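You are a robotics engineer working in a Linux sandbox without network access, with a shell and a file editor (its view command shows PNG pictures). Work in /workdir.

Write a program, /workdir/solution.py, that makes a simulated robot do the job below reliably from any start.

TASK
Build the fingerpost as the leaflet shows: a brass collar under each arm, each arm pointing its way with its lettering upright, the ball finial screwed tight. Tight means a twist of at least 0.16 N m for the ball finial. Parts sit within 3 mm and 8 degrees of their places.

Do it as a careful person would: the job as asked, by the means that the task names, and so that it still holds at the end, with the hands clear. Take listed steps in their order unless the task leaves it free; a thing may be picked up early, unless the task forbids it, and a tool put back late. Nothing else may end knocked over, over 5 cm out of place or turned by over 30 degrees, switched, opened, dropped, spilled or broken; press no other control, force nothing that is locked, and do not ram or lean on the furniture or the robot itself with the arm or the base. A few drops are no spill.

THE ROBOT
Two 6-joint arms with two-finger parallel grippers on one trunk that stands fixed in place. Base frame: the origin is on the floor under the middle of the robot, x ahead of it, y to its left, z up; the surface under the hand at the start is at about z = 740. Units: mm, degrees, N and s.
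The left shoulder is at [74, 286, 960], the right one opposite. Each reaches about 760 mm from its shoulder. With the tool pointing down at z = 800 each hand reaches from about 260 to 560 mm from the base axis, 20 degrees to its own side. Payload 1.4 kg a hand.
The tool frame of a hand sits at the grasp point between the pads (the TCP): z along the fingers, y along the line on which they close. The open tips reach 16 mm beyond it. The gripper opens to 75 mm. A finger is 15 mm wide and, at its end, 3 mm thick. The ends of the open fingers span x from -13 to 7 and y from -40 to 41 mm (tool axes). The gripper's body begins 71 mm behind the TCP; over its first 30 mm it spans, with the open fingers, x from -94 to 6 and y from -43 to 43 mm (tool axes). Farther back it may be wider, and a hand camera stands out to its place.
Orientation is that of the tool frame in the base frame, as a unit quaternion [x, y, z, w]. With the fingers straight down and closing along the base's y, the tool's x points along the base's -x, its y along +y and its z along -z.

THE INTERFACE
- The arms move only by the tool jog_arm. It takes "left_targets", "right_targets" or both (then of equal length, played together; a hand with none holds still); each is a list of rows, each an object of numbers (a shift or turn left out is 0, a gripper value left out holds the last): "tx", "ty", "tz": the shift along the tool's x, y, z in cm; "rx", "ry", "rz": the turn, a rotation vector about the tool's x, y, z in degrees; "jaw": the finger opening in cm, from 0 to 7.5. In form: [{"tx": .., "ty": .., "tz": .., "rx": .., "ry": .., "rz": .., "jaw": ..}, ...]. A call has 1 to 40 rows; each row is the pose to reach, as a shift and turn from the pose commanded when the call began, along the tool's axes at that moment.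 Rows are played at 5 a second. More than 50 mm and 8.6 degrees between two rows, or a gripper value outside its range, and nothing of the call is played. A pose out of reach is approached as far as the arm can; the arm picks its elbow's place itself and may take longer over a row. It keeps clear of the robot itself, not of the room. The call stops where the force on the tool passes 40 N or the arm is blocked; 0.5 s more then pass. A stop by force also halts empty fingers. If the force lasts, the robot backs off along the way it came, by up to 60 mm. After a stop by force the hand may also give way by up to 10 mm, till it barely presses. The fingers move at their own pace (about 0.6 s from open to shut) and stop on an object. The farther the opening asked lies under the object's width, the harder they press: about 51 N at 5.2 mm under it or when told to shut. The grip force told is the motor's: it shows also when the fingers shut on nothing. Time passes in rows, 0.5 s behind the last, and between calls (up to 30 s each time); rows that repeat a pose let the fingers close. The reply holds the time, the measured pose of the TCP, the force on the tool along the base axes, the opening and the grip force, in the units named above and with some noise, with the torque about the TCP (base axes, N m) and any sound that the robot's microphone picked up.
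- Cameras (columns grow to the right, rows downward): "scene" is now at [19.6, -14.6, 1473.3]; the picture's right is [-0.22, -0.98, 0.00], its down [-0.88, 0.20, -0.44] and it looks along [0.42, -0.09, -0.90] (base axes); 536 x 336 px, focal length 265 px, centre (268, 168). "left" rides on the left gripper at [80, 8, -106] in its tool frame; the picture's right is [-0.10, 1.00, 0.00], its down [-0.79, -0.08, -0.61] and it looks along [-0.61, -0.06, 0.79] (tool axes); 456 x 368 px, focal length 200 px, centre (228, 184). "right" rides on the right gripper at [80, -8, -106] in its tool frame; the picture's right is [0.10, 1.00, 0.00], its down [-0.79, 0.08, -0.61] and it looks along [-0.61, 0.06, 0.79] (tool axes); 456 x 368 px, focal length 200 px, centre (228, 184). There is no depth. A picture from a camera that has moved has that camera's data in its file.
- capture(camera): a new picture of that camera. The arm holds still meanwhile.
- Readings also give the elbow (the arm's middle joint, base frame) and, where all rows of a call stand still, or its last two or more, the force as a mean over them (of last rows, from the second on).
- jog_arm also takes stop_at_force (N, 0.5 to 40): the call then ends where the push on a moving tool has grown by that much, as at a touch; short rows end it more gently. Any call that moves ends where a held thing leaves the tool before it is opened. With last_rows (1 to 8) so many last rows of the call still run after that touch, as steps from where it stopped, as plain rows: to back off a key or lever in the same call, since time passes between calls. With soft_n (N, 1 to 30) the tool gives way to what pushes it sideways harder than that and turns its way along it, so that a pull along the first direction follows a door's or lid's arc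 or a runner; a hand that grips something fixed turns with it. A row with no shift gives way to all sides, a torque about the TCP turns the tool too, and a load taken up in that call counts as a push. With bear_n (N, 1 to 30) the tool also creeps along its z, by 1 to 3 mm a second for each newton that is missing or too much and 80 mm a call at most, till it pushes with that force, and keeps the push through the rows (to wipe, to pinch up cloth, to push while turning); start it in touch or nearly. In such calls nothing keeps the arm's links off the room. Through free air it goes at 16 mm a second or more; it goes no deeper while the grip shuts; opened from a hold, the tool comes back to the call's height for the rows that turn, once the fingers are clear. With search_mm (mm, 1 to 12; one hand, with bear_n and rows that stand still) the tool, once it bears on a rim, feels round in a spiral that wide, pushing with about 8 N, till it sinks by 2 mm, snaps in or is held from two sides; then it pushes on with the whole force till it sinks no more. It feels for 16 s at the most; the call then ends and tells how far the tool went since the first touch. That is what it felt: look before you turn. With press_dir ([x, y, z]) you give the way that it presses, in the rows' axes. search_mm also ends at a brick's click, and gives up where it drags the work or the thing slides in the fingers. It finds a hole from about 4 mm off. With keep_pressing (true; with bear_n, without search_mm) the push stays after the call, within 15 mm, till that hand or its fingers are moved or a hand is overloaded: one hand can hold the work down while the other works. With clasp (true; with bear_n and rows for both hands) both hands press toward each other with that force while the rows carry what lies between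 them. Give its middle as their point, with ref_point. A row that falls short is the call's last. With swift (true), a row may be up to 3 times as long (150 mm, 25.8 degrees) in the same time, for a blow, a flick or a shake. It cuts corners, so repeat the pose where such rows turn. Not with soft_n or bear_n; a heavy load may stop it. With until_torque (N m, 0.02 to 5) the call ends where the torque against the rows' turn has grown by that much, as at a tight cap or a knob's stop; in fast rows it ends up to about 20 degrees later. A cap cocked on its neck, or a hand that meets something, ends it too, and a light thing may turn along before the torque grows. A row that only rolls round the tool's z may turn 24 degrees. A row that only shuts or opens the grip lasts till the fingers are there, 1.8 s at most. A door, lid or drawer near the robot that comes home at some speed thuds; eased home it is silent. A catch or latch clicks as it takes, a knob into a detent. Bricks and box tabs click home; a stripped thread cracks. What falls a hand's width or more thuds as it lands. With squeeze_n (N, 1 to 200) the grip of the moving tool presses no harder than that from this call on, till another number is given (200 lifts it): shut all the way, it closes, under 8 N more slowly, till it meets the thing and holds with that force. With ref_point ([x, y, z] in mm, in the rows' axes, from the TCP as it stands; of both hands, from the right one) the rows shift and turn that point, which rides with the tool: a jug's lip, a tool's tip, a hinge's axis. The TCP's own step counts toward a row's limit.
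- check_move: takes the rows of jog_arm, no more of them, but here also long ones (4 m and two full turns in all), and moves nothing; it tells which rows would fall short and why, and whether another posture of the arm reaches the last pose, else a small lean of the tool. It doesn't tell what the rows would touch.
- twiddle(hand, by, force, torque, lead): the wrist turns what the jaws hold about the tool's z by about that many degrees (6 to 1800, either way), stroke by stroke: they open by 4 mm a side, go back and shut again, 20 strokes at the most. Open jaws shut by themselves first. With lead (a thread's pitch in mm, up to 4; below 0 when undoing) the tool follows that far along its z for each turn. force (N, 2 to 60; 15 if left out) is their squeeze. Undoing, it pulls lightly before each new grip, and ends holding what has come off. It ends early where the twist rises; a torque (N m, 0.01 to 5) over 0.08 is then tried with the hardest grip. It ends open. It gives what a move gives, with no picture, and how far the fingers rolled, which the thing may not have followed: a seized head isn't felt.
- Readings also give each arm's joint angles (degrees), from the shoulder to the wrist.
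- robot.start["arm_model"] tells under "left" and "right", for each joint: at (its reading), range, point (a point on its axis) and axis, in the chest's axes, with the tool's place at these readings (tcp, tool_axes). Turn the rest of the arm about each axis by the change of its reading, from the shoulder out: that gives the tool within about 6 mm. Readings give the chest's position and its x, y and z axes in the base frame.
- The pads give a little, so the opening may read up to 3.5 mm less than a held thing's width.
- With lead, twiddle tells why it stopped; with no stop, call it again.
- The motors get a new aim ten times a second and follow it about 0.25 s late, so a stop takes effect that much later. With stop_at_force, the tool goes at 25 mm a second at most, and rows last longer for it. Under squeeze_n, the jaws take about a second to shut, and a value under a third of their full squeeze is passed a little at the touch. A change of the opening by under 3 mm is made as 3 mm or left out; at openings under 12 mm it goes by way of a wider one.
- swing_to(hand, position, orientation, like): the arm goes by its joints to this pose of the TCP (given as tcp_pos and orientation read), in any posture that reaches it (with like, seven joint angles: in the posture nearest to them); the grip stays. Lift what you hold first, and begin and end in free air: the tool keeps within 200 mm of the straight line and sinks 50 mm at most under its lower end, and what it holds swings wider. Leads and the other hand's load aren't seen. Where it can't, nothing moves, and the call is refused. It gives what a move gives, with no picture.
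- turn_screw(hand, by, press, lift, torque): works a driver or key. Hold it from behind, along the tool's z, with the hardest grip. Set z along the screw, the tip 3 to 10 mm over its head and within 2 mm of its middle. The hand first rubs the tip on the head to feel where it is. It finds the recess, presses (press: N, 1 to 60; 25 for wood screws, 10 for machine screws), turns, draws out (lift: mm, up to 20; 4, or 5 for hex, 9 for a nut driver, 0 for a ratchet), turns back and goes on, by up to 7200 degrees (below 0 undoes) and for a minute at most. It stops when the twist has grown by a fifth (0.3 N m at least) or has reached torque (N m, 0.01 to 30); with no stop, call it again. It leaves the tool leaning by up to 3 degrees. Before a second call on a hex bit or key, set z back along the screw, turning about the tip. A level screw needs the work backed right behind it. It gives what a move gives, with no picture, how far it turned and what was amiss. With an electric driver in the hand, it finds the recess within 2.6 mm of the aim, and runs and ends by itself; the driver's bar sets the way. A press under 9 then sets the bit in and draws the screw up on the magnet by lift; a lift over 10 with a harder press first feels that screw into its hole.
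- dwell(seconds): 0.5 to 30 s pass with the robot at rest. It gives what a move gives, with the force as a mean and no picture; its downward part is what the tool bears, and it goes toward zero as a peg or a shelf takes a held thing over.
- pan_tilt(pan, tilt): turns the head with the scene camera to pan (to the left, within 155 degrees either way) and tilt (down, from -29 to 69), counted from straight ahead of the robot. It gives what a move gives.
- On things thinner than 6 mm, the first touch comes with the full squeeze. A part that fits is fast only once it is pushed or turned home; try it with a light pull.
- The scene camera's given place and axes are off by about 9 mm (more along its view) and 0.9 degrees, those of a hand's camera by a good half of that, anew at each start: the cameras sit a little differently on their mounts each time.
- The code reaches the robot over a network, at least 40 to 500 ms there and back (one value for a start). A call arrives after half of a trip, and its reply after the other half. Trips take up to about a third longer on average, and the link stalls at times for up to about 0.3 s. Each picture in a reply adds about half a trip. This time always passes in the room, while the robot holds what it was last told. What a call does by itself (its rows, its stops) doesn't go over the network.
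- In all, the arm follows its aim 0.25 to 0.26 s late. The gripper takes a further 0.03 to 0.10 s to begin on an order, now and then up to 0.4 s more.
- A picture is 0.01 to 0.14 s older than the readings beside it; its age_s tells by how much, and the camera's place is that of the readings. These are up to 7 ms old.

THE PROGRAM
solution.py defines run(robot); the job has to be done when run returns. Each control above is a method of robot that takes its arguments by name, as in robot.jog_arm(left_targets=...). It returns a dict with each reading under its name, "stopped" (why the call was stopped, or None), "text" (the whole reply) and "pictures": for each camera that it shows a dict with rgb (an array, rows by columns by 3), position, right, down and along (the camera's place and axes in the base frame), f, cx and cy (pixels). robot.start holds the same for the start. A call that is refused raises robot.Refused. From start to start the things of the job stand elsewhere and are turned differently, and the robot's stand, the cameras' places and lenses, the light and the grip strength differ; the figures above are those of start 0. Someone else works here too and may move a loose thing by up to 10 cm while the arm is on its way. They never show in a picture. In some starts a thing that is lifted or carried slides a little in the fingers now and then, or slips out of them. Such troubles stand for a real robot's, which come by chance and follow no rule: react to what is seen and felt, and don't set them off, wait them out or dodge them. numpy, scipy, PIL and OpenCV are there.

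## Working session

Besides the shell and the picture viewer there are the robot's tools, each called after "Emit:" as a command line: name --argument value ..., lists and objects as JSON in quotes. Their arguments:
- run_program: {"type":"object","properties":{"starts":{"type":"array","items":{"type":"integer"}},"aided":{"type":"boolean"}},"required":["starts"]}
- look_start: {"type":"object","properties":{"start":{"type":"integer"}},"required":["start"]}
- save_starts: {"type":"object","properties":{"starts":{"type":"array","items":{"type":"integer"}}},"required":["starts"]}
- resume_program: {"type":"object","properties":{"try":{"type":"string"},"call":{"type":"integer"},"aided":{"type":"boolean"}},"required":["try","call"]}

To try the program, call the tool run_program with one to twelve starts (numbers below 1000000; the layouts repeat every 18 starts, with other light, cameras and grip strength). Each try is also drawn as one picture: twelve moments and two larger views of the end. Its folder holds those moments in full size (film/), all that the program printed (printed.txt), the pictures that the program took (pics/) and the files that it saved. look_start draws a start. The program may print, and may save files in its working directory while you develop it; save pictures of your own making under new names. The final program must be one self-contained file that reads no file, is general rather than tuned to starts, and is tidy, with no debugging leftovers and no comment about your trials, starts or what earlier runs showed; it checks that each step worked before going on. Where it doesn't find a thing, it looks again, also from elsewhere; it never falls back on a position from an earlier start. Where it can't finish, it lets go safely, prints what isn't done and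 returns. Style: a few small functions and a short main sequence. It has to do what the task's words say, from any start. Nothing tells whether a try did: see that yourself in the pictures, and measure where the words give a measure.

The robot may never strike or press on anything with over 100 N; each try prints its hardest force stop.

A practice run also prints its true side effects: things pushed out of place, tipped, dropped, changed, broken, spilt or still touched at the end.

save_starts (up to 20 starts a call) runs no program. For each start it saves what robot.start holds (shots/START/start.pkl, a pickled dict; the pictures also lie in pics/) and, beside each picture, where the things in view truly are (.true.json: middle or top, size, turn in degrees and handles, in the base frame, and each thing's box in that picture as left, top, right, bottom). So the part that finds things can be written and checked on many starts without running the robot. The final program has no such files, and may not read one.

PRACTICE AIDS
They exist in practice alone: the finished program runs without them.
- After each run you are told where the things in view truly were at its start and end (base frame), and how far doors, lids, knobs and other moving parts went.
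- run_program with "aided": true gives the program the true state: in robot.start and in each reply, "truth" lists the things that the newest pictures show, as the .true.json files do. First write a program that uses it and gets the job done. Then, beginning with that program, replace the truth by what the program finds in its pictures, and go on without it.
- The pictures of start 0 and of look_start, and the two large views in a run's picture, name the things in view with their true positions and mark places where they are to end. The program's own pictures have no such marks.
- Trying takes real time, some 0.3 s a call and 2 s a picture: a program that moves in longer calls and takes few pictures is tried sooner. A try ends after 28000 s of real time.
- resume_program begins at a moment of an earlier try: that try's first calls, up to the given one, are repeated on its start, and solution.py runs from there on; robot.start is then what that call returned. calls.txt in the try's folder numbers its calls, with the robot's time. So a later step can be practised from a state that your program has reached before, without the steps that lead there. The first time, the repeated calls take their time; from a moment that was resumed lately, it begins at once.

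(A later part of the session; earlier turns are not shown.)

Emit:
run_program --starts '[0,2,3,7,9,11,13,14,15,17]' --aided true

```text
start 0: the program ran to its end; ended at 1419 s after 705 calls; force stops 0; side effects: none; picture: runs/036_start0/film.png
truly, at the start (base frame, mm): iron signpost foot middle [417.0, -120.0, 762.0], turned 105.0 degrees; square post middle [388.0, -340.0, 758.0], turned 90.0 degrees; brass collar middle [491.0, -276.0, 746.0], turned 131.0 degrees; blue sign arm middle [436.0, 268.0, 757.0], turned -94.0 degrees; brass collar middle [298.0, -470.0, 750.0], turned 90.0 degrees; yellow sign arm middle [263.0, 279.0, 757.0], turned -94.0 degrees; brass collar middle [388.0, -410.0, 750.0], turned 90.0 degrees; green sign arm middle [646.0, 355.0, 753.0], turned 60.0 degrees; brass collar middle [388.0, -470.0, 750.0], turned 90.0 degrees; red sign arm middle [321.0, 275.0, 757.0], turned -94.0 degrees; brass collar middle [495.0, -374.0, 750.0], turned -175.0 degrees; white sign arm middle [379.0, 271.0, 757.0], turned -94.0 degrees; ball finial middle [514.0, -483.0, 759.0], turned 48.0 degrees; collar tray middle [388.0, -405.0, 746.0], turned -90.0 degrees; sign arm tray middle [379.0, 270.0, 746.0], turned -94.0 degrees; fingerpost leaflet middle [701.0, -101.0, 873.0], turned -98.0 degrees
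truly, at the end (base frame, mm): iron signpost foot middle [389.0, 0.0, 762.0], turned 90.0 degrees; square post middle [389.0, 0.0, 869.0], turned 180.0 degrees; brass collar middle [389.0, 0.0, 790.0], turned -104.0 degrees; blue sign arm middle [391.0, 59.0, 809.0], turned 88.0 degrees; brass collar middle [389.0, 0.0, 942.0], turned -80.0 degrees; yellow sign arm middle [386.0, -59.0, 847.0], turned -93.0 degrees; brass collar middle [389.0, 0.0, 866.0], turned -160.0 degrees; green sign arm middle [447.0, -4.0, 885.0], turned -3.0 degrees; brass collar middle [388.0, 0.0, 904.0], turned -152.0 degrees; red sign arm middle [392.0, 59.0, 923.0], turned 87.0 degrees; brass collar middle [389.0, 0.0, 828.0], turned -88.0 degrees; white sign arm middle [387.0, -59.0, 961.0], turned -92.0 degrees; ball finial middle [388.0, 0.0, 996.0], turned -31.0 degrees; collar tray middle [390.0, -405.0, 746.0], turned -90.0 degrees; sign arm tray middle [380.0, 270.0, 746.0], turned -94.0 degrees; orange t-shirt middle [547.0, -690.0, 775.0], its own corners (two of the hem, then the upper outer ends) [[466.0, -685.0, 742.0], [542.0, -667.0, 741.0], [563.0, -788.0, 741.0], [486.0, -617.0, 743.0]], the middle of its top edge [639.0, -743.0, 742.0], 17% lying open
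The fingerpost is built.

start 2: the program ran to its end; ended at 1596 s after 724 calls; force stops 0; side effects: none; picture: runs/036_start2/film.png
truly, at the start (base frame, mm): iron signpost foot middle [470.0, -65.0, 762.0], turned 48.0 degrees; square post middle [386.0, -338.0, 758.0], turned 90.0 degrees; brass collar middle [402.0, -232.0, 746.0], turned 48.0 degrees; blue sign arm middle [446.0, 266.0, 757.0], turned -90.0 degrees; brass collar middle [297.0, -469.0, 750.0], turned 90.0 degrees; yellow sign arm middle [272.0, 266.0, 757.0], turned -90.0 degrees; brass collar middle [386.0, -408.0, 750.0], turned 90.0 degrees; green sign arm middle [623.0, 299.0, 753.0], turned -64.0 degrees; brass collar middle [387.0, -468.0, 750.0], turned 90.0 degrees; red sign arm middle [330.0, 266.0, 757.0], turned -90.0 degrees; brass collar middle [483.0, -226.0, 746.0], turned 138.0 degrees; white sign arm middle [388.0, 266.0, 757.0], turned -90.0 degrees; ball finial middle [521.0, -472.0, 759.0], turned -109.0 degrees; collar tray middle [386.0, -403.0, 746.0], turned -90.0 degrees; sign arm tray middle [388.0, 265.0, 746.0], turned -90.0 degrees; fingerpost leaflet middle [721.0, -193.0, 873.0], turned -88.0 degrees
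truly, at the end (base frame, mm): iron signpost foot middle [387.0, 0.0, 762.0], turned 89.0 degrees; square post middle [386.0, 0.0, 869.0], turned 178.0 degrees; brass collar middle [387.0, 0.0, 790.0], turned 113.0 degrees; blue sign arm middle [390.0, 59.0, 809.0], turned 86.0 degrees; brass collar middle [386.0, -1.0, 942.0], turned -82.0 degrees; yellow sign arm middle [381.0, -59.0, 847.0], turned -95.0 degrees; brass collar middle [386.0, 0.0, 866.0], turned 177.0 degrees; green sign arm middle [445.0, -5.0, 885.0], turned -5.0 degrees; brass collar middle [386.0, -1.0, 904.0], turned -175.0 degrees; red sign arm middle [390.0, 58.0, 923.0], turned 85.0 degrees; brass collar middle [386.0, -1.0, 828.0], turned 169.0 degrees; white sign arm middle [382.0, -60.0, 960.0], turned -94.0 degrees; ball finial middle [385.0, -1.0, 996.0], turned -128.0 degrees; collar tray middle [387.0, -404.0, 746.0], turned -90.0 degrees; sign arm tray middle [388.0, 265.0, 746.0], turned -90.0 degrees; orange t-shirt middle [547.0, -690.0, 775.0], its own corners (two of the hem, then the upper outer ends) [[466.0, -685.0, 742.0], [542.0, -667.0, 741.0], [563.0, -788.0, 741.0], [486.0, -617.0, 743.0]], the middle of its top edge [639.0, -743.0, 742.0], 17% lying open
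The fingerpost is built.

start 3: the program ran to its end; ended at 844 s after 367 calls; force stops 0; side effects: none; picture: runs/036_start3/film.png
truly, at the start (base frame, mm): iron signpost foot middle [513.0, -17.0, 762.0], turned 157.0 degrees; square post middle [488.0, -290.0, 758.0], turned 90.0 degrees; brass collar middle [631.0, -177.0, 746.0], turned 46.0 degrees; blue sign arm middle [537.0, 346.0, 757.0], turned -89.0 degrees; brass collar middle [398.0, -420.0, 750.0], turned 90.0 degrees; yellow sign arm middle [363.0, 343.0, 757.0], turned -89.0 degrees; brass collar middle [488.0, -360.0, 750.0], turned 90.0 degrees; brass collar middle [488.0, -420.0, 750.0], turned 90.0 degrees; red sign arm middle [421.0, 344.0, 757.0], turned -89.0 degrees; brass collar middle [403.0, -134.0, 746.0], turned 63.0 degrees; white sign arm middle [479.0, 345.0, 757.0], turned -89.0 degrees; ball finial middle [627.0, -440.0, 759.0], turned 85.0 degrees; sign arm tray middle [479.0, 344.0, 746.0], turned -89.0 degrees; collar tray middle [488.0, -355.0, 746.0], turned -90.0 degrees
truly, at the end (base frame, mm): iron signpost foot middle [382.0, 1.0, 762.0], turned 179.0 degrees; square post middle [382.0, 1.0, 869.0], turned 179.0 degrees; blue sign arm middle [323.0, 2.0, 809.0], turned 179.0 degrees; brass collar middle [398.0, -420.0, 750.0], turned 90.0 degrees; yellow sign arm middle [363.0, 343.0, 757.0], turned -89.0 degrees; brass collar middle [488.0, -360.0, 750.0], turned 90.0 degrees; green sign arm middle [805.0, 313.0, 753.0], turned 14.0 degrees; brass collar middle [488.0, -420.0, 750.0], turned 90.0 degrees; red sign arm middle [421.0, 344.0, 757.0], turned -89.0 degrees; white sign arm middle [479.0, 345.0, 757.0], turned -89.0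 degrees; ball finial middle [629.0, -440.0, 759.0], turned 38.0 degrees; sign arm tray middle [479.0, 344.0, 746.0], turned -89.0 degrees; collar tray middle [488.0, -355.0, 746.0], turned -90.0 degrees; orange t-shirt middle [647.0, -640.0, 775.0], its own corners (two of the hem, then the upper outer ends) [[566.0, -635.0, 742.0], [642.0, -617.0, 741.0], [663.0, -738.0, 741.0], [586.0, -567.0, 743.0]], the middle of its top edge [739.0, -693.0, 742.0], 17% lying open
fit the yellow arm: the lettering of the yellow arm cannot be read
fit the yellow arm: the lettering of the yellow arm cannot be read
fit the yellow arm: the lettering of the yellow arm cannot be read
fit the yellow arm: the lettering of the yellow arm cannot be read
fit the yellow arm: the lettering of the yellow arm cannot be read
fit the yellow arm: the lettering of the yellow arm cannot be read
Not done: fit the yellow arm, fit the collar under the green arm, fit the green arm, fit the collar under the red arm, fit the red arm, fit the collar under the white arm, fit the white arm, screw the finial tight, move the hands clear

start 7: the program ran to its end; ended at 1550 s after 719 calls; force stops 0; side effects: none; picture: runs/036_start7/film.png
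truly, at the start (base frame, mm): iron signpost foot middle [479.0, 17.0, 762.0], turned -26.0 degrees; square post middle [438.0, -240.0, 758.0], turned 90.0 degrees; brass collar middle [450.0, -175.0, 746.0], turned -75.0 degrees; blue sign arm middle [496.0, 366.0, 757.0], turned -90.0 degrees; brass collar middle [348.0, -370.0, 750.0], turned 90.0 degrees; yellow sign arm middle [322.0, 366.0, 757.0], turned -90.0 degrees; brass collar middle [438.0, -310.0, 750.0], turned 90.0 degrees; green sign arm middle [729.0, 277.0, 753.0], turned -18.0 degrees; brass collar middle [438.0, -370.0, 750.0], turned 90.0 degrees; red sign arm middle [380.0, 366.0, 757.0], turned -90.0 degrees; brass collar middle [540.0, -176.0, 746.0], turned -134.0 degrees; white sign arm middle [438.0, 366.0, 757.0], turned -90.0 degrees; ball finial middle [570.0, -392.0, 759.0], turned 131.0 degrees; collar tray middle [438.0, -305.0, 746.0], turned -90.0 degrees; sign arm tray middle [438.0, 365.0, 746.0], turned -90.0 degrees; orange t-shirt middle [597.0, -590.0, 775.0], its own corners (two of the hem, then the upper outer ends) [[516.0, -585.0, 742.0], [592.0, -567.0, 741.0], [613.0, -688.0, 741.0], [536.0, -517.0, 743.0]], the middle of its top edge [689.0, -643.0, 742.0], 17% lying open
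truly, at the end (base frame, mm): iron signpost foot middle [386.0, -1.0, 762.0], turned -1.0 degrees; brass collar middle [386.0, -2.0, 904.0], turned -174.0 degrees; yellow sign arm middle [327.0, 3.0, 847.0], turned 176.0 degrees; green sign arm middle [382.0, -61.0, 885.0], turned -94.0 degrees; brass collar middle [386.0, -2.0, 942.0], turned 152.0 degrees; red sign arm middle [445.0, -7.0, 923.0], turned -5.0 degrees; white sign arm middle [327.0, 2.0, 960.0], turned 176.0 degrees; ball finial middle [385.0, -2.0, 996.0], turned 104.0 degrees; sign arm tray middle [436.0, 369.0, 746.0], turned -90.0 degrees; collar tray middle [438.0, -305.0, 746.0], turned -90.0 degrees; orange t-shirt middle [597.0, -590.0, 775.0], its own corners (two of the hem, then the upper outer ends) [[516.0, -585.0, 742.0], [592.0, -567.0, 741.0], [613.0, -688.0, 741.0], [536.0, -517.0, 743.0]], the middle of its top edge [689.0, -643.0, 742.0], 17% lying open
The fingerpost is built.

start 9: the program ran to its end; ended at 1685 s after 792 calls; force stops 0; side effects: none; picture: runs/036_start9/film.png
truly, at the start (base frame, mm): iron signpost foot middle [512.0, -38.0, 762.0], turned -53.0 degrees; square post middle [488.0, -290.0, 758.0], turned 90.0 degrees; brass collar middle [551.0, -167.0, 746.0], turned 91.0 degrees; blue sign arm middle [546.0, 316.0, 757.0], turned -90.0 degrees; brass collar middle [398.0, -420.0, 750.0], turned 90.0 degrees; yellow sign arm middle [372.0, 316.0, 757.0], turned -90.0 degrees; brass collar middle [488.0, -360.0, 750.0], turned 90.0 degrees; green sign arm middle [748.0, 354.0, 753.0], turned 26.0 degrees; brass collar middle [488.0, -420.0, 750.0], turned 90.0 degrees; red sign arm middle [430.0, 316.0, 757.0], turned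 -90.0 degrees; brass collar middle [632.0, -220.0, 746.0], turned 49.0 degrees; white sign arm middle [488.0, 316.0, 757.0], turned -90.0 degrees; sign arm tray middle [488.0, 315.0, 746.0], turned -90.0 degrees; collar tray middle [488.0, -355.0, 746.0], turned -90.0 degrees
truly, at the end (base frame, mm): iron signpost foot middle [384.0, -2.0, 762.0], turned 0.0 degrees; yellow sign arm middle [325.0, 1.0, 847.0], turned 176.0 degrees; green sign arm middle [379.0, -61.0, 885.0], turned -94.0 degrees; brass collar middle [383.0, -2.0, 942.0], turned 133.0 degrees; red sign arm middle [442.0, -6.0, 923.0], turned -4.0 degrees; white sign arm middle [324.0, 1.0, 960.0], turned 177.0 degrees; ball finial middle [383.0, -2.0, 996.0], turned -128.0 degrees; collar tray middle [481.0, -354.0, 746.0], turned -88.0 degrees; sign arm tray middle [488.0, 315.0, 746.0], turned -90.0 degrees; orange t-shirt middle [647.0, -640.0, 775.0], its own corners (two of the hem, then the upper outer ends) [[567.0, -635.0, 742.0], [642.0, -617.0, 741.0], [664.0, -738.0, 741.0], [587.0, -567.0, 743.0]], the middle of its top edge [739.0, -692.0, 742.0], 17% lying open
fit the collar under the blue arm: the collar part is not where it was
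screw the finial tight: stopped in row 16 (right hand): the held thing left the tool; the commanded pose is now the measured one
The fingerpost is built.

start 11: the program ran to its end; ended at 1606 s after 771 calls; force stops 0; side effects: none; picture: runs/036_start11/film.png
truly, at the start (base frame, mm): iron signpost foot middle [523.0, -6.0, 762.0], turned 142.0 degrees; square post middle [488.0, -240.0, 758.0], turned 90.0 degrees; brass collar middle [452.0, -123.0, 746.0], turned -76.0 degrees; blue sign arm middle [539.0, 354.0, 757.0], turned -90.0 degrees; brass collar middle [398.0, -370.0, 750.0], turned 90.0 degrees; yellow sign arm middle [365.0, 355.0, 757.0], turned -90.0 degrees; brass collar middle [488.0, -310.0, 750.0], turned 90.0 degrees; green sign arm middle [638.0, 213.0, 753.0], turned -136.0 degrees; brass collar middle [488.0, -370.0, 750.0], turned 90.0 degrees; red sign arm middle [423.0, 355.0, 757.0], turned -90.0 degrees; brass collar middle [636.0, -172.0, 746.0], turned -22.0 degrees; white sign arm middle [481.0, 355.0, 757.0], turned -90.0 degrees; collar tray middle [488.0, -305.0, 746.0], turned -90.0 degrees; sign arm tray middle [481.0, 354.0, 746.0], turned -90.0 degrees
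truly, at the end (base frame, mm): iron signpost foot middle [391.0, -2.0, 762.0], turned 178.0 degrees; square post middle [391.0, -2.0, 869.0], turned 178.0 degrees; brass collar middle [392.0, -2.0, 790.0], turned -47.0 degrees; blue sign arm middle [332.0, 1.0, 809.0], turned 176.0 degrees; brass collar middle [391.0, -3.0, 904.0], turned -169.0 degrees; yellow sign arm middle [450.0, -7.0, 847.0], turned -4.0 degrees; brass collar middle [391.0, -2.0, 866.0], turned 171.0 degrees; green sign arm middle [396.0, 56.0, 885.0], turned 85.0 degrees; brass collar middle [391.0, -2.0, 942.0], turned 115.0 degrees; red sign arm middle [332.0, 3.0, 923.0], turned 175.0 degrees; brass collar middle [391.0, -2.0, 828.0], turned -19.0 degrees; white sign arm middle [450.0, -8.0, 961.0], turned -5.0 degrees; ball finial middle [391.0, -3.0, 996.0], turned -84.0 degrees; sign arm tray middle [481.0, 354.0, 746.0], turned -90.0 degrees; collar tray middle [490.0, -303.0, 746.0], turned -90.0 degrees; orange t-shirt middle [647.0, -590.0, 775.0], its own corners (two of the hem, then the upper outer ends) [[566.0, -585.0, 742.0], [642.0, -567.0, 741.0], [663.0, -688.0, 741.0], [586.0, -517.0, 743.0]], the middle of its top edge [739.0, -643.0, 742.0], 17% lying open
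The fingerpost is built.

start 13: the program ran to its end; ended at 140 s after 24 calls; force stops 0; side effects: none; picture: runs/036_start13/film.png
truly, at the start (base frame, mm): iron signpost foot middle [533.0, 153.0, 762.0], turned 133.0 degrees; square post middle [488.0, -190.0, 758.0], turned 90.0 degrees; brass collar middle [560.0, -229.0, 750.0], turned -68.0 degrees; blue sign arm middle [541.0, 387.0, 757.0], turned -86.0 degrees; brass collar middle [398.0, -320.0, 750.0], turned 90.0 degrees; yellow sign arm middle [368.0, 374.0, 757.0], turned -86.0 degrees; brass collar middle [488.0, -260.0, 750.0], turned 90.0 degrees; green sign arm middle [643.0, 510.0, 753.0], turned 136.0 degrees; brass collar middle [488.0, -320.0, 750.0], turned 90.0 degrees; red sign arm middle [426.0, 378.0, 757.0], turned -86.0 degrees; brass collar middle [464.0, -85.0, 746.0], turned 17.0 degrees; white sign arm middle [484.0, 383.0, 757.0], turned -86.0 degrees; ball finial middle [627.0, -343.0, 759.0], turned 177.0 degrees; collar tray middle [488.0, -255.0, 746.0], turned -90.0 degrees; sign arm tray middle [484.0, 382.0, 746.0], turned -86.0 degrees; orange t-shirt middle [647.0, -540.0, 775.0], its own corners (two of the hem, then the upper outer ends) [[567.0, -535.0, 742.0], [642.0, -517.0, 741.0], [664.0, -638.0, 741.0], [586.0, -467.0, 743.0]], the middle of its top edge [739.0, -592.0, 742.0], 17% lying open
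truly, at the end (base frame, mm): iron signpost foot middle [533.0, 153.0, 762.0], turned 133.0 degrees; square post middle [488.0, -190.0, 758.0], turned 90.0 degrees; brass collar middle [560.0, -229.0, 750.0], turned -68.0 degrees; blue sign arm middle [541.0, 387.0, 757.0], turned -86.0 degrees; brass collar middle [398.0, -320.0, 750.0], turned 90.0 degrees; yellow sign arm middle [368.0, 374.0, 757.0], turned -86.0 degrees; brass collar middle [488.0, -260.0, 750.0], turned 90.0 degrees; green sign arm middle [643.0, 510.0, 753.0], turned 136.0 degrees; brass collar middle [488.0, -320.0, 750.0], turned 90.0 degrees; red sign arm middle [426.0, 378.0, 757.0], turned -86.0 degrees; brass collar middle [464.0, -85.0, 746.0], turned 17.0 degrees; white sign arm middle [484.0, 383.0, 757.0], turned -86.0 degrees; ball finial middle [627.0, -343.0, 759.0], turned 177.0 degrees; sign arm tray middle [484.0, 382.0, 746.0], turned -86.0 degrees; collar tray middle [488.0, -255.0, 746.0], turned -90.0 degrees; orange t-shirt middle [647.0, -540.0, 775.0], its own corners (two of the hem, then the upper outer ends) [[567.0, -535.0, 742.0], [642.0, -517.0, 741.0], [664.0, -638.0, 741.0], [586.0, -467.0, 743.0]], the middle of its top edge [739.0, -592.0, 742.0], 17% lying open
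find the parts: no places to look at the foot from
find the parts: no places to look at the foot from
find the parts: no places to look at the foot from
find the parts: no places to look at the foot from
find the parts: no places to look at the foot from
find the parts: no places to look at the foot from
Not done: find the parts, fit the post, fit the collar under the blue arm, fit the blue arm, fit the collar under the yellow arm, fit the yellow arm, fit the collar under the green arm, fit the green arm, fit the collar under the red arm, fit the red arm, fit the collar under the white arm, fit the white arm, screw the finial tight, move the hands clear

start 14: the program ran to its end; ended at 130 s after 24 calls; force stops 0; side effects: none; picture: runs/036_start14/film.png
truly, at the start (base frame, mm): iron signpost foot middle [527.0, 150.0, 762.0], turned -87.0 degrees; square post middle [501.0, -181.0, 758.0], turned 94.0 degrees; brass collar middle [643.0, -163.0, 750.0], turned 171.0 degrees; blue sign arm middle [537.0, 436.0, 757.0], turned -90.0 degrees; brass collar middle [420.0, -317.0, 750.0], turned 94.0 degrees; yellow sign arm middle [363.0, 436.0, 757.0], turned -90.0 degrees; brass collar middle [506.0, -251.0, 750.0], turned 94.0 degrees; green sign arm middle [738.0, 338.0, 753.0], turned -107.0 degrees; brass collar middle [510.0, -311.0, 750.0], turned 94.0 degrees; red sign arm middle [421.0, 436.0, 757.0], turned -90.0 degrees; brass collar middle [513.0, -57.0, 746.0], turned -13.0 degrees; white sign arm middle [479.0, 436.0, 757.0], turned -90.0 degrees; ball finial middle [642.0, -279.0, 759.0], turned -87.0 degrees; sign arm tray middle [479.0, 435.0, 746.0], turned -90.0 degrees; collar tray middle [505.0, -246.0,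 746.0], turned -86.0 degrees; orange t-shirt middle [647.0, -540.0, 775.0], its own corners (two of the hem, then the upper outer ends) [[567.0, -535.0, 742.0], [642.0, -517.0, 741.0], [664.0, -638.0, 741.0], [586.0, -467.0, 743.0]], the middle of its top edge [739.0, -592.0, 742.0], 17% lying open
truly, at the end (base frame, mm): iron signpost foot middle [527.0, 150.0, 762.0], turned -87.0 degrees; square post middle [501.0, -181.0, 758.0], turned 94.0 degrees; brass collar middle [643.0, -163.0, 750.0], turned 171.0 degrees; blue sign arm middle [537.0, 436.0, 757.0], turned -90.0 degrees; brass collar middle [420.0, -317.0, 750.0], turned 94.0 degrees; yellow sign arm middle [363.0, 436.0, 757.0], turned -90.0 degrees; brass collar middle [506.0, -251.0, 750.0], turned 94.0 degrees; green sign arm middle [738.0, 338.0, 753.0], turned -107.0 degrees; brass collar middle [510.0, -311.0, 750.0], turned 94.0 degrees; red sign arm middle [421.0, 436.0, 757.0], turned -90.0 degrees; brass collar middle [513.0, -57.0, 746.0], turned -13.0 degrees; white sign arm middle [479.0, 436.0, 757.0], turned -90.0 degrees; ball finial middle [642.0, -279.0, 759.0], turned -87.0 degrees; sign arm tray middle [479.0, 435.0, 746.0], turned -90.0 degrees; orange t-shirt middle [647.0, -540.0, 775.0], its own corners (two of the hem, then the upper outer ends) [[567.0, -535.0, 742.0], [642.0, -517.0, 741.0], [664.0, -638.0, 741.0], [586.0, -467.0, 743.0]], the middle of its top edge [739.0, -592.0, 742.0], 17% lying open; collar tray middle [505.0, -246.0, 746.0], turned -86.0 degrees
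find the parts: no places to look at the foot from
find the parts: no places to look at the foot from
find the parts: no places to look at the foot from
find the parts: no places to look at the foot from
find the parts: no places to look at the foot from
find the parts: no places to look at the foot from
Not done: find the parts, fit the post, fit the collar under the blue arm, fit the blue arm, fit the collar under the yellow arm, fit the yellow arm, fit the collar under the green arm, fit the green arm, fit the collar under the red arm, fit the red arm, fit the collar under the white arm, fit the white arm, screw the finial tight, move the hands clear

start 15: the program ran to its end; ended at 2160 s after 1025 calls; force stops 0; side effects: none; picture: runs/036_start15/film.png
truly, at the start (base frame, mm): iron signpost foot middle [515.0, 24.0, 762.0], turned 177.0 degrees; square post middle [435.0, -200.0, 758.0], turned 91.0 degrees; brass collar middle [373.0, -269.0, 750.0], turned -99.0 degrees; blue sign arm middle [497.0, 422.0, 757.0], turned -94.0 degrees; brass collar middle [346.0, -331.0, 750.0], turned 91.0 degrees; yellow sign arm middle [324.0, 434.0, 757.0], turned -94.0 degrees; brass collar middle [435.0, -270.0, 750.0], turned 91.0 degrees; green sign arm middle [696.0, 544.0, 753.0], turned 102.0 degrees; brass collar middle [436.0, -330.0, 750.0], turned 91.0 degrees; red sign arm middle [382.0, 430.0, 757.0], turned -94.0 degrees; brass collar middle [374.0, -80.0, 746.0], turned -28.0 degrees; white sign arm middle [440.0, 426.0, 757.0], turned -94.0 degrees; ball finial middle [672.0, -166.0, 755.0], turned 60.0 degrees; collar tray middle [435.0, -265.0, 746.0], turned -89.0 degrees; sign arm tray middle [440.0, 425.0,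 746.0], turned -94.0 degrees
truly, at the end (base frame, mm): iron signpost foot middle [385.0, 28.0, 762.0], turned 179.0 degrees; blue sign arm middle [326.0, 31.0, 809.0], turned 177.0 degrees; yellow sign arm middle [444.0, 24.0, 847.0], turned -4.0 degrees; green sign arm middle [390.0, 88.0, 885.0], turned 86.0 degrees; brass collar middle [385.0, 29.0, 942.0], turned 145.0 degrees; red sign arm middle [326.0, 33.0, 923.0], turned 176.0 degrees; white sign arm middle [444.0, 25.0, 961.0], turned -4.0 degrees; ball finial middle [385.0, 29.0, 996.0], turned 138.0 degrees; sign arm tray middle [440.0, 426.0, 746.0], turned -94.0 degrees; orange t-shirt middle [597.0, -540.0, 775.0], its own corners (two of the hem, then the upper outer ends) [[516.0, -535.0, 742.0], [592.0, -517.0, 741.0], [613.0, -638.0, 741.0], [536.0, -467.0, 743.0]], the middle of its top edge [689.0, -593.0, 742.0], 17% lying open; collar tray middle [437.0, -263.0, 746.0], turned -89.0 degrees
fit the red arm: stopped in row 4 (left hand): the held thing left the tool; the commanded pose is now the measured one
screw the finial tight: stopped in row 4 (right hand): the held thing left the tool; the commanded pose is now the measured one
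screw the finial tight: the finial part is not where it was
screw the finial tight: the right arm falls short
The fingerpost is built.

start 17: the program ran to its end; ended at 1589 s after 668 calls; force stops 0; side effects: none; picture: runs/036_start17/film.png
truly, at the start (base frame, mm): iron signpost foot middle [529.0, -65.0, 762.0], turned 49.0 degrees; square post middle [438.0, -340.0, 758.0], turned 90.0 degrees; brass collar middle [511.0, -184.0, 746.0], turned -153.0 degrees; blue sign arm middle [494.0, 268.0, 757.0], turned -89.0 degrees; brass collar middle [348.0, -470.0, 750.0], turned 90.0 degrees; yellow sign arm middle [320.0, 265.0, 757.0], turned -89.0 degrees; brass collar middle [438.0, -410.0, 750.0], turned 90.0 degrees; green sign arm middle [632.0, 131.0, 753.0], turned -95.0 degrees; brass collar middle [438.0, -470.0, 750.0], turned 90.0 degrees; red sign arm middle [378.0, 266.0, 757.0], turned -89.0 degrees; brass collar middle [430.0, -193.0, 746.0], turned 77.0 degrees; white sign arm middle [436.0, 267.0, 757.0], turned -89.0 degrees; ball finial middle [635.0, -312.0, 755.0], turned -44.0 degrees; sign arm tray middle [436.0, 266.0, 746.0], turned -89.0 degrees; collar tray middle [438.0, -405.0, 746.0], turned -90.0 degrees
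truly, at the end (base frame, mm): iron signpost foot middle [387.0, 0.0, 762.0], turned 1.0 degrees; square post middle [388.0, 0.0, 869.0], turned -178.0 degrees; yellow sign arm middle [329.0, -1.0, 847.0], turned -179.0 degrees; green sign arm middle [391.0, -59.0, 885.0], turned -87.0 degrees; brass collar middle [387.0, 1.0, 942.0], turned 166.0 degrees; red sign arm middle [446.0, 3.0, 923.0], turned 2.0 degrees; white sign arm middle [436.0, 267.0, 757.0], turned -89.0 degrees; ball finial middle [635.0, -312.0, 755.0], turned -44.0 degrees; collar tray middle [438.0, -405.0, 746.0], turned -90.0 degrees; sign arm tray middle [436.0, 266.0, 746.0], turned -89.0 degrees; orange t-shirt middle [597.0, -690.0, 775.0], its own corners (two of the hem, then the upper outer ends) [[517.0, -685.0, 742.0], [592.0, -667.0, 741.0], [614.0, -788.0, 741.0], [537.0, -617.0, 743.0]], the middle of its top edge [689.0, -742.0, 742.0], 17% lying open
fit the collar under the blue arm: the collar part is not where it was
fit the white arm: the lettering of the white arm cannot be read
fit the white arm: the lettering of the white arm cannot be read
fit the white arm: the lettering of the white arm cannot be read
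fit the white arm: the lettering of the white arm cannot be read
fit the white arm: the lettering of the white arm cannot be read
fit the white arm: the lettering of the white arm cannot be read
Not done: fit the white arm, screw the finial tight, move the hands clear
```

```bash
cd /workdir; grep -h "  read\|locate yellow\|confirm" runs/036_start3/log.txt | tail -14 | cut -c1-150; grep -h "  read\|locate white\|confirm" runs/036_start17/log.txt | tail -12| cut -c1-150; echo; grep -h "  read" runs/036*/log.txt | awk '{print $4,$6}' | sort -k1,1 -k2,2n | awk '{a[$1]=a[$1]" "$2} END{for(k in a)print k,a[k]}'; head -20 runs/036_start13/log.txt | cut -c1-120
```

```text
 308  670s locate yellow 30 0.73 [-0.  1. -0.] ERR [ 2.2  2.3 -3.3] 3.9
 311  679s   confirm [0.92, 0.53] [-0.2  2.3 -0.2] ERR [-2.5  1.4  0.6] 0.3
 313  685s   read yellow 0.86 0.03 ERR [-1.8  1.   0.6] 0.1
 315  691s   read yellow 0.79 -0.01 ERR [-1.9 -1.   1. ] 0.2
 333  745s locate yellow 30 1.71 [-0.  0.  1.] ERR [-2.  -0.3  0.1] 0.3
 333  745s locate yellow 30 0.85 [-0.  1. -0.] ERR [ 1.7  2.  -3.3] 4.7
 335  749s   confirm [0.79, 0.51] [-0.3 -0.2  0.1] ERR [-2.3 -0.5  0.3] 0.2
 337  755s   read yellow 0.86 0.02 ERR [-1.5  1.2  0.6] 0.2
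 339  760s   read yellow 0.82 0.02 ERR [-1.9 -0.7  0.4] 0.3
 359  821s locate yellow 30 1.76 [-0. -0.  1.] ERR [-1.8 -1.1  0.2] 0.1
 359  821s locate yellow 30 0.82 [-0.  1. -0.] ERR [ 1.5  1.7 -3.3] 3.9
 362  831s   confirm [0.92, 0.47] [-0.3  2.1 -0. ] ERR [-2.1  1.   0.2] 0.1
 364  836s   read yellow 0.91 0.03 ERR [-1.7  0.9  0. ] 0.3
 366  840s   read yellow 0.9 -0.11 ERR [-6.3  0.4 -0. ] 0.1
 619 1436s   read white 0.93 0.14 ERR [ 0.8 -0.5  0.1] 0.5
 621 1444s   read white 0.94 0.12 ERR [-0.9  1.2  0.1] 0.3
 637 1490s locate white 30 1.73 [-0.  0.  1.] ERR [-0.5  0.6  0.5] 0.1
 637 1490s locate white 30 0.92 [-0.  1. -0.] ERR [-4.   3.1 -3.4] 4.8
 640 1500s   confirm [0.91, 0.43] [-0.7 -1.3 -0.3] ERR [-1.1 -0.7  0.2] 1.0
 642 1507s   read white 0.93 0.13 ERR [0.4 0.1 0.5] 0.4
 644 1512s   read white 0.98 -0.01 ERR [-0.6  0.8  0.8] 0.1
 660 1562s locate white 30 1.73 [0. 0. 1.] ERR [-0.8 -0.6  0.7] 0.3
 660 1562s locate white 30 0.92 [-0.  1. -0.] ERR [-3.5  1.9 -3.5] 4.4
 663 1572s   confirm [0.92, 0.44] [-0.5 -0.2 -0.2] ERR [-1.3 -0.8  0.5] 0.7
 665 1580s   read white 0.94 0.13 ERR [ 0.3 -0.8  0.5] 0.3
 667 1585s   read white 0.98 -0.03 ERR [-1.   0.6  1.2] 0.1

red  0.44 0.46 0.46 0.48 0.48 0.48 0.49 0.49 0.50 0.50 0.52
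yellow  -0.11 -0.01 -0.01 0.00 0.02 0.02 0.02 0.02 0.03 0.03 0.04 0.07 0.24 0.28 0.30 0.31 0.31 0.32 0.32 0.33 0.33 0.38
white  -0.03 -0.01 0.02 0.10 0.11 0.11 0.12 0.13 0.13 0.13 0.14 0.14 0.21 0.24 0.25 0.26 0.31 0.32 0.33
green  0.33 0.33 0.34 0.34 0.34 0.35 0.35 0.35 0.36 0.36
blue  0.32 0.34 0.34 0.36 0.38 0.39 0.40 0.42
   4    7s spot leaflet 0.4 [775.8 129.6 740. ] 
   4    7s spot tray 0.47 [ 493.9 -252.5  740. ] 
   4    7s spot tray 0.49 [492.1 404.2 740. ] 
   4    7s spot foot 0.78 [542.  169.2 740. ] 
   4    7s spot blue 0.43 [544.4 472.3 756. ] 
   4    7s spot yellow 0.6 [365.1 459.3 756. ] 
   4    7s spot green 0.54 [695.1 494.1 756. ] 
   4    7s spot red 0.53 [425.9 464.7 756. ] 
   4    7s spot white 0.35 [484.1 465.4 755.5] 
   4    7s spot post 0.7 [ 377.6 -187.8  758. ] 
   4    7s spot finial 0.61 [ 638.5 -347.5  759. ] 
   4    7s spot collar 0.71 [ 394.8 -316.1  756. ] 
   4    7s spot collar 0.7 [ 486.4 -254.8  756. ] 
   4    7s spot collar 0.64 [ 486.4 -315.7  756. ] 
   4    7s spot collar 0.63 [ 559.9 -223.2  756. ] 
   4    7s spot collar 0.59 [460.2 -76.9 756. ] 
   4    7s TROUBLE find the parts no places to look at the foot from 
   6   21s spot foot 0.78 [541.8 169.  740. ] 
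   6   21s spot blue 0.43 [544.1 472.3 756. ] 
   6   21s spot yellow 0.6 [365.1 459.1 756. ] 
```

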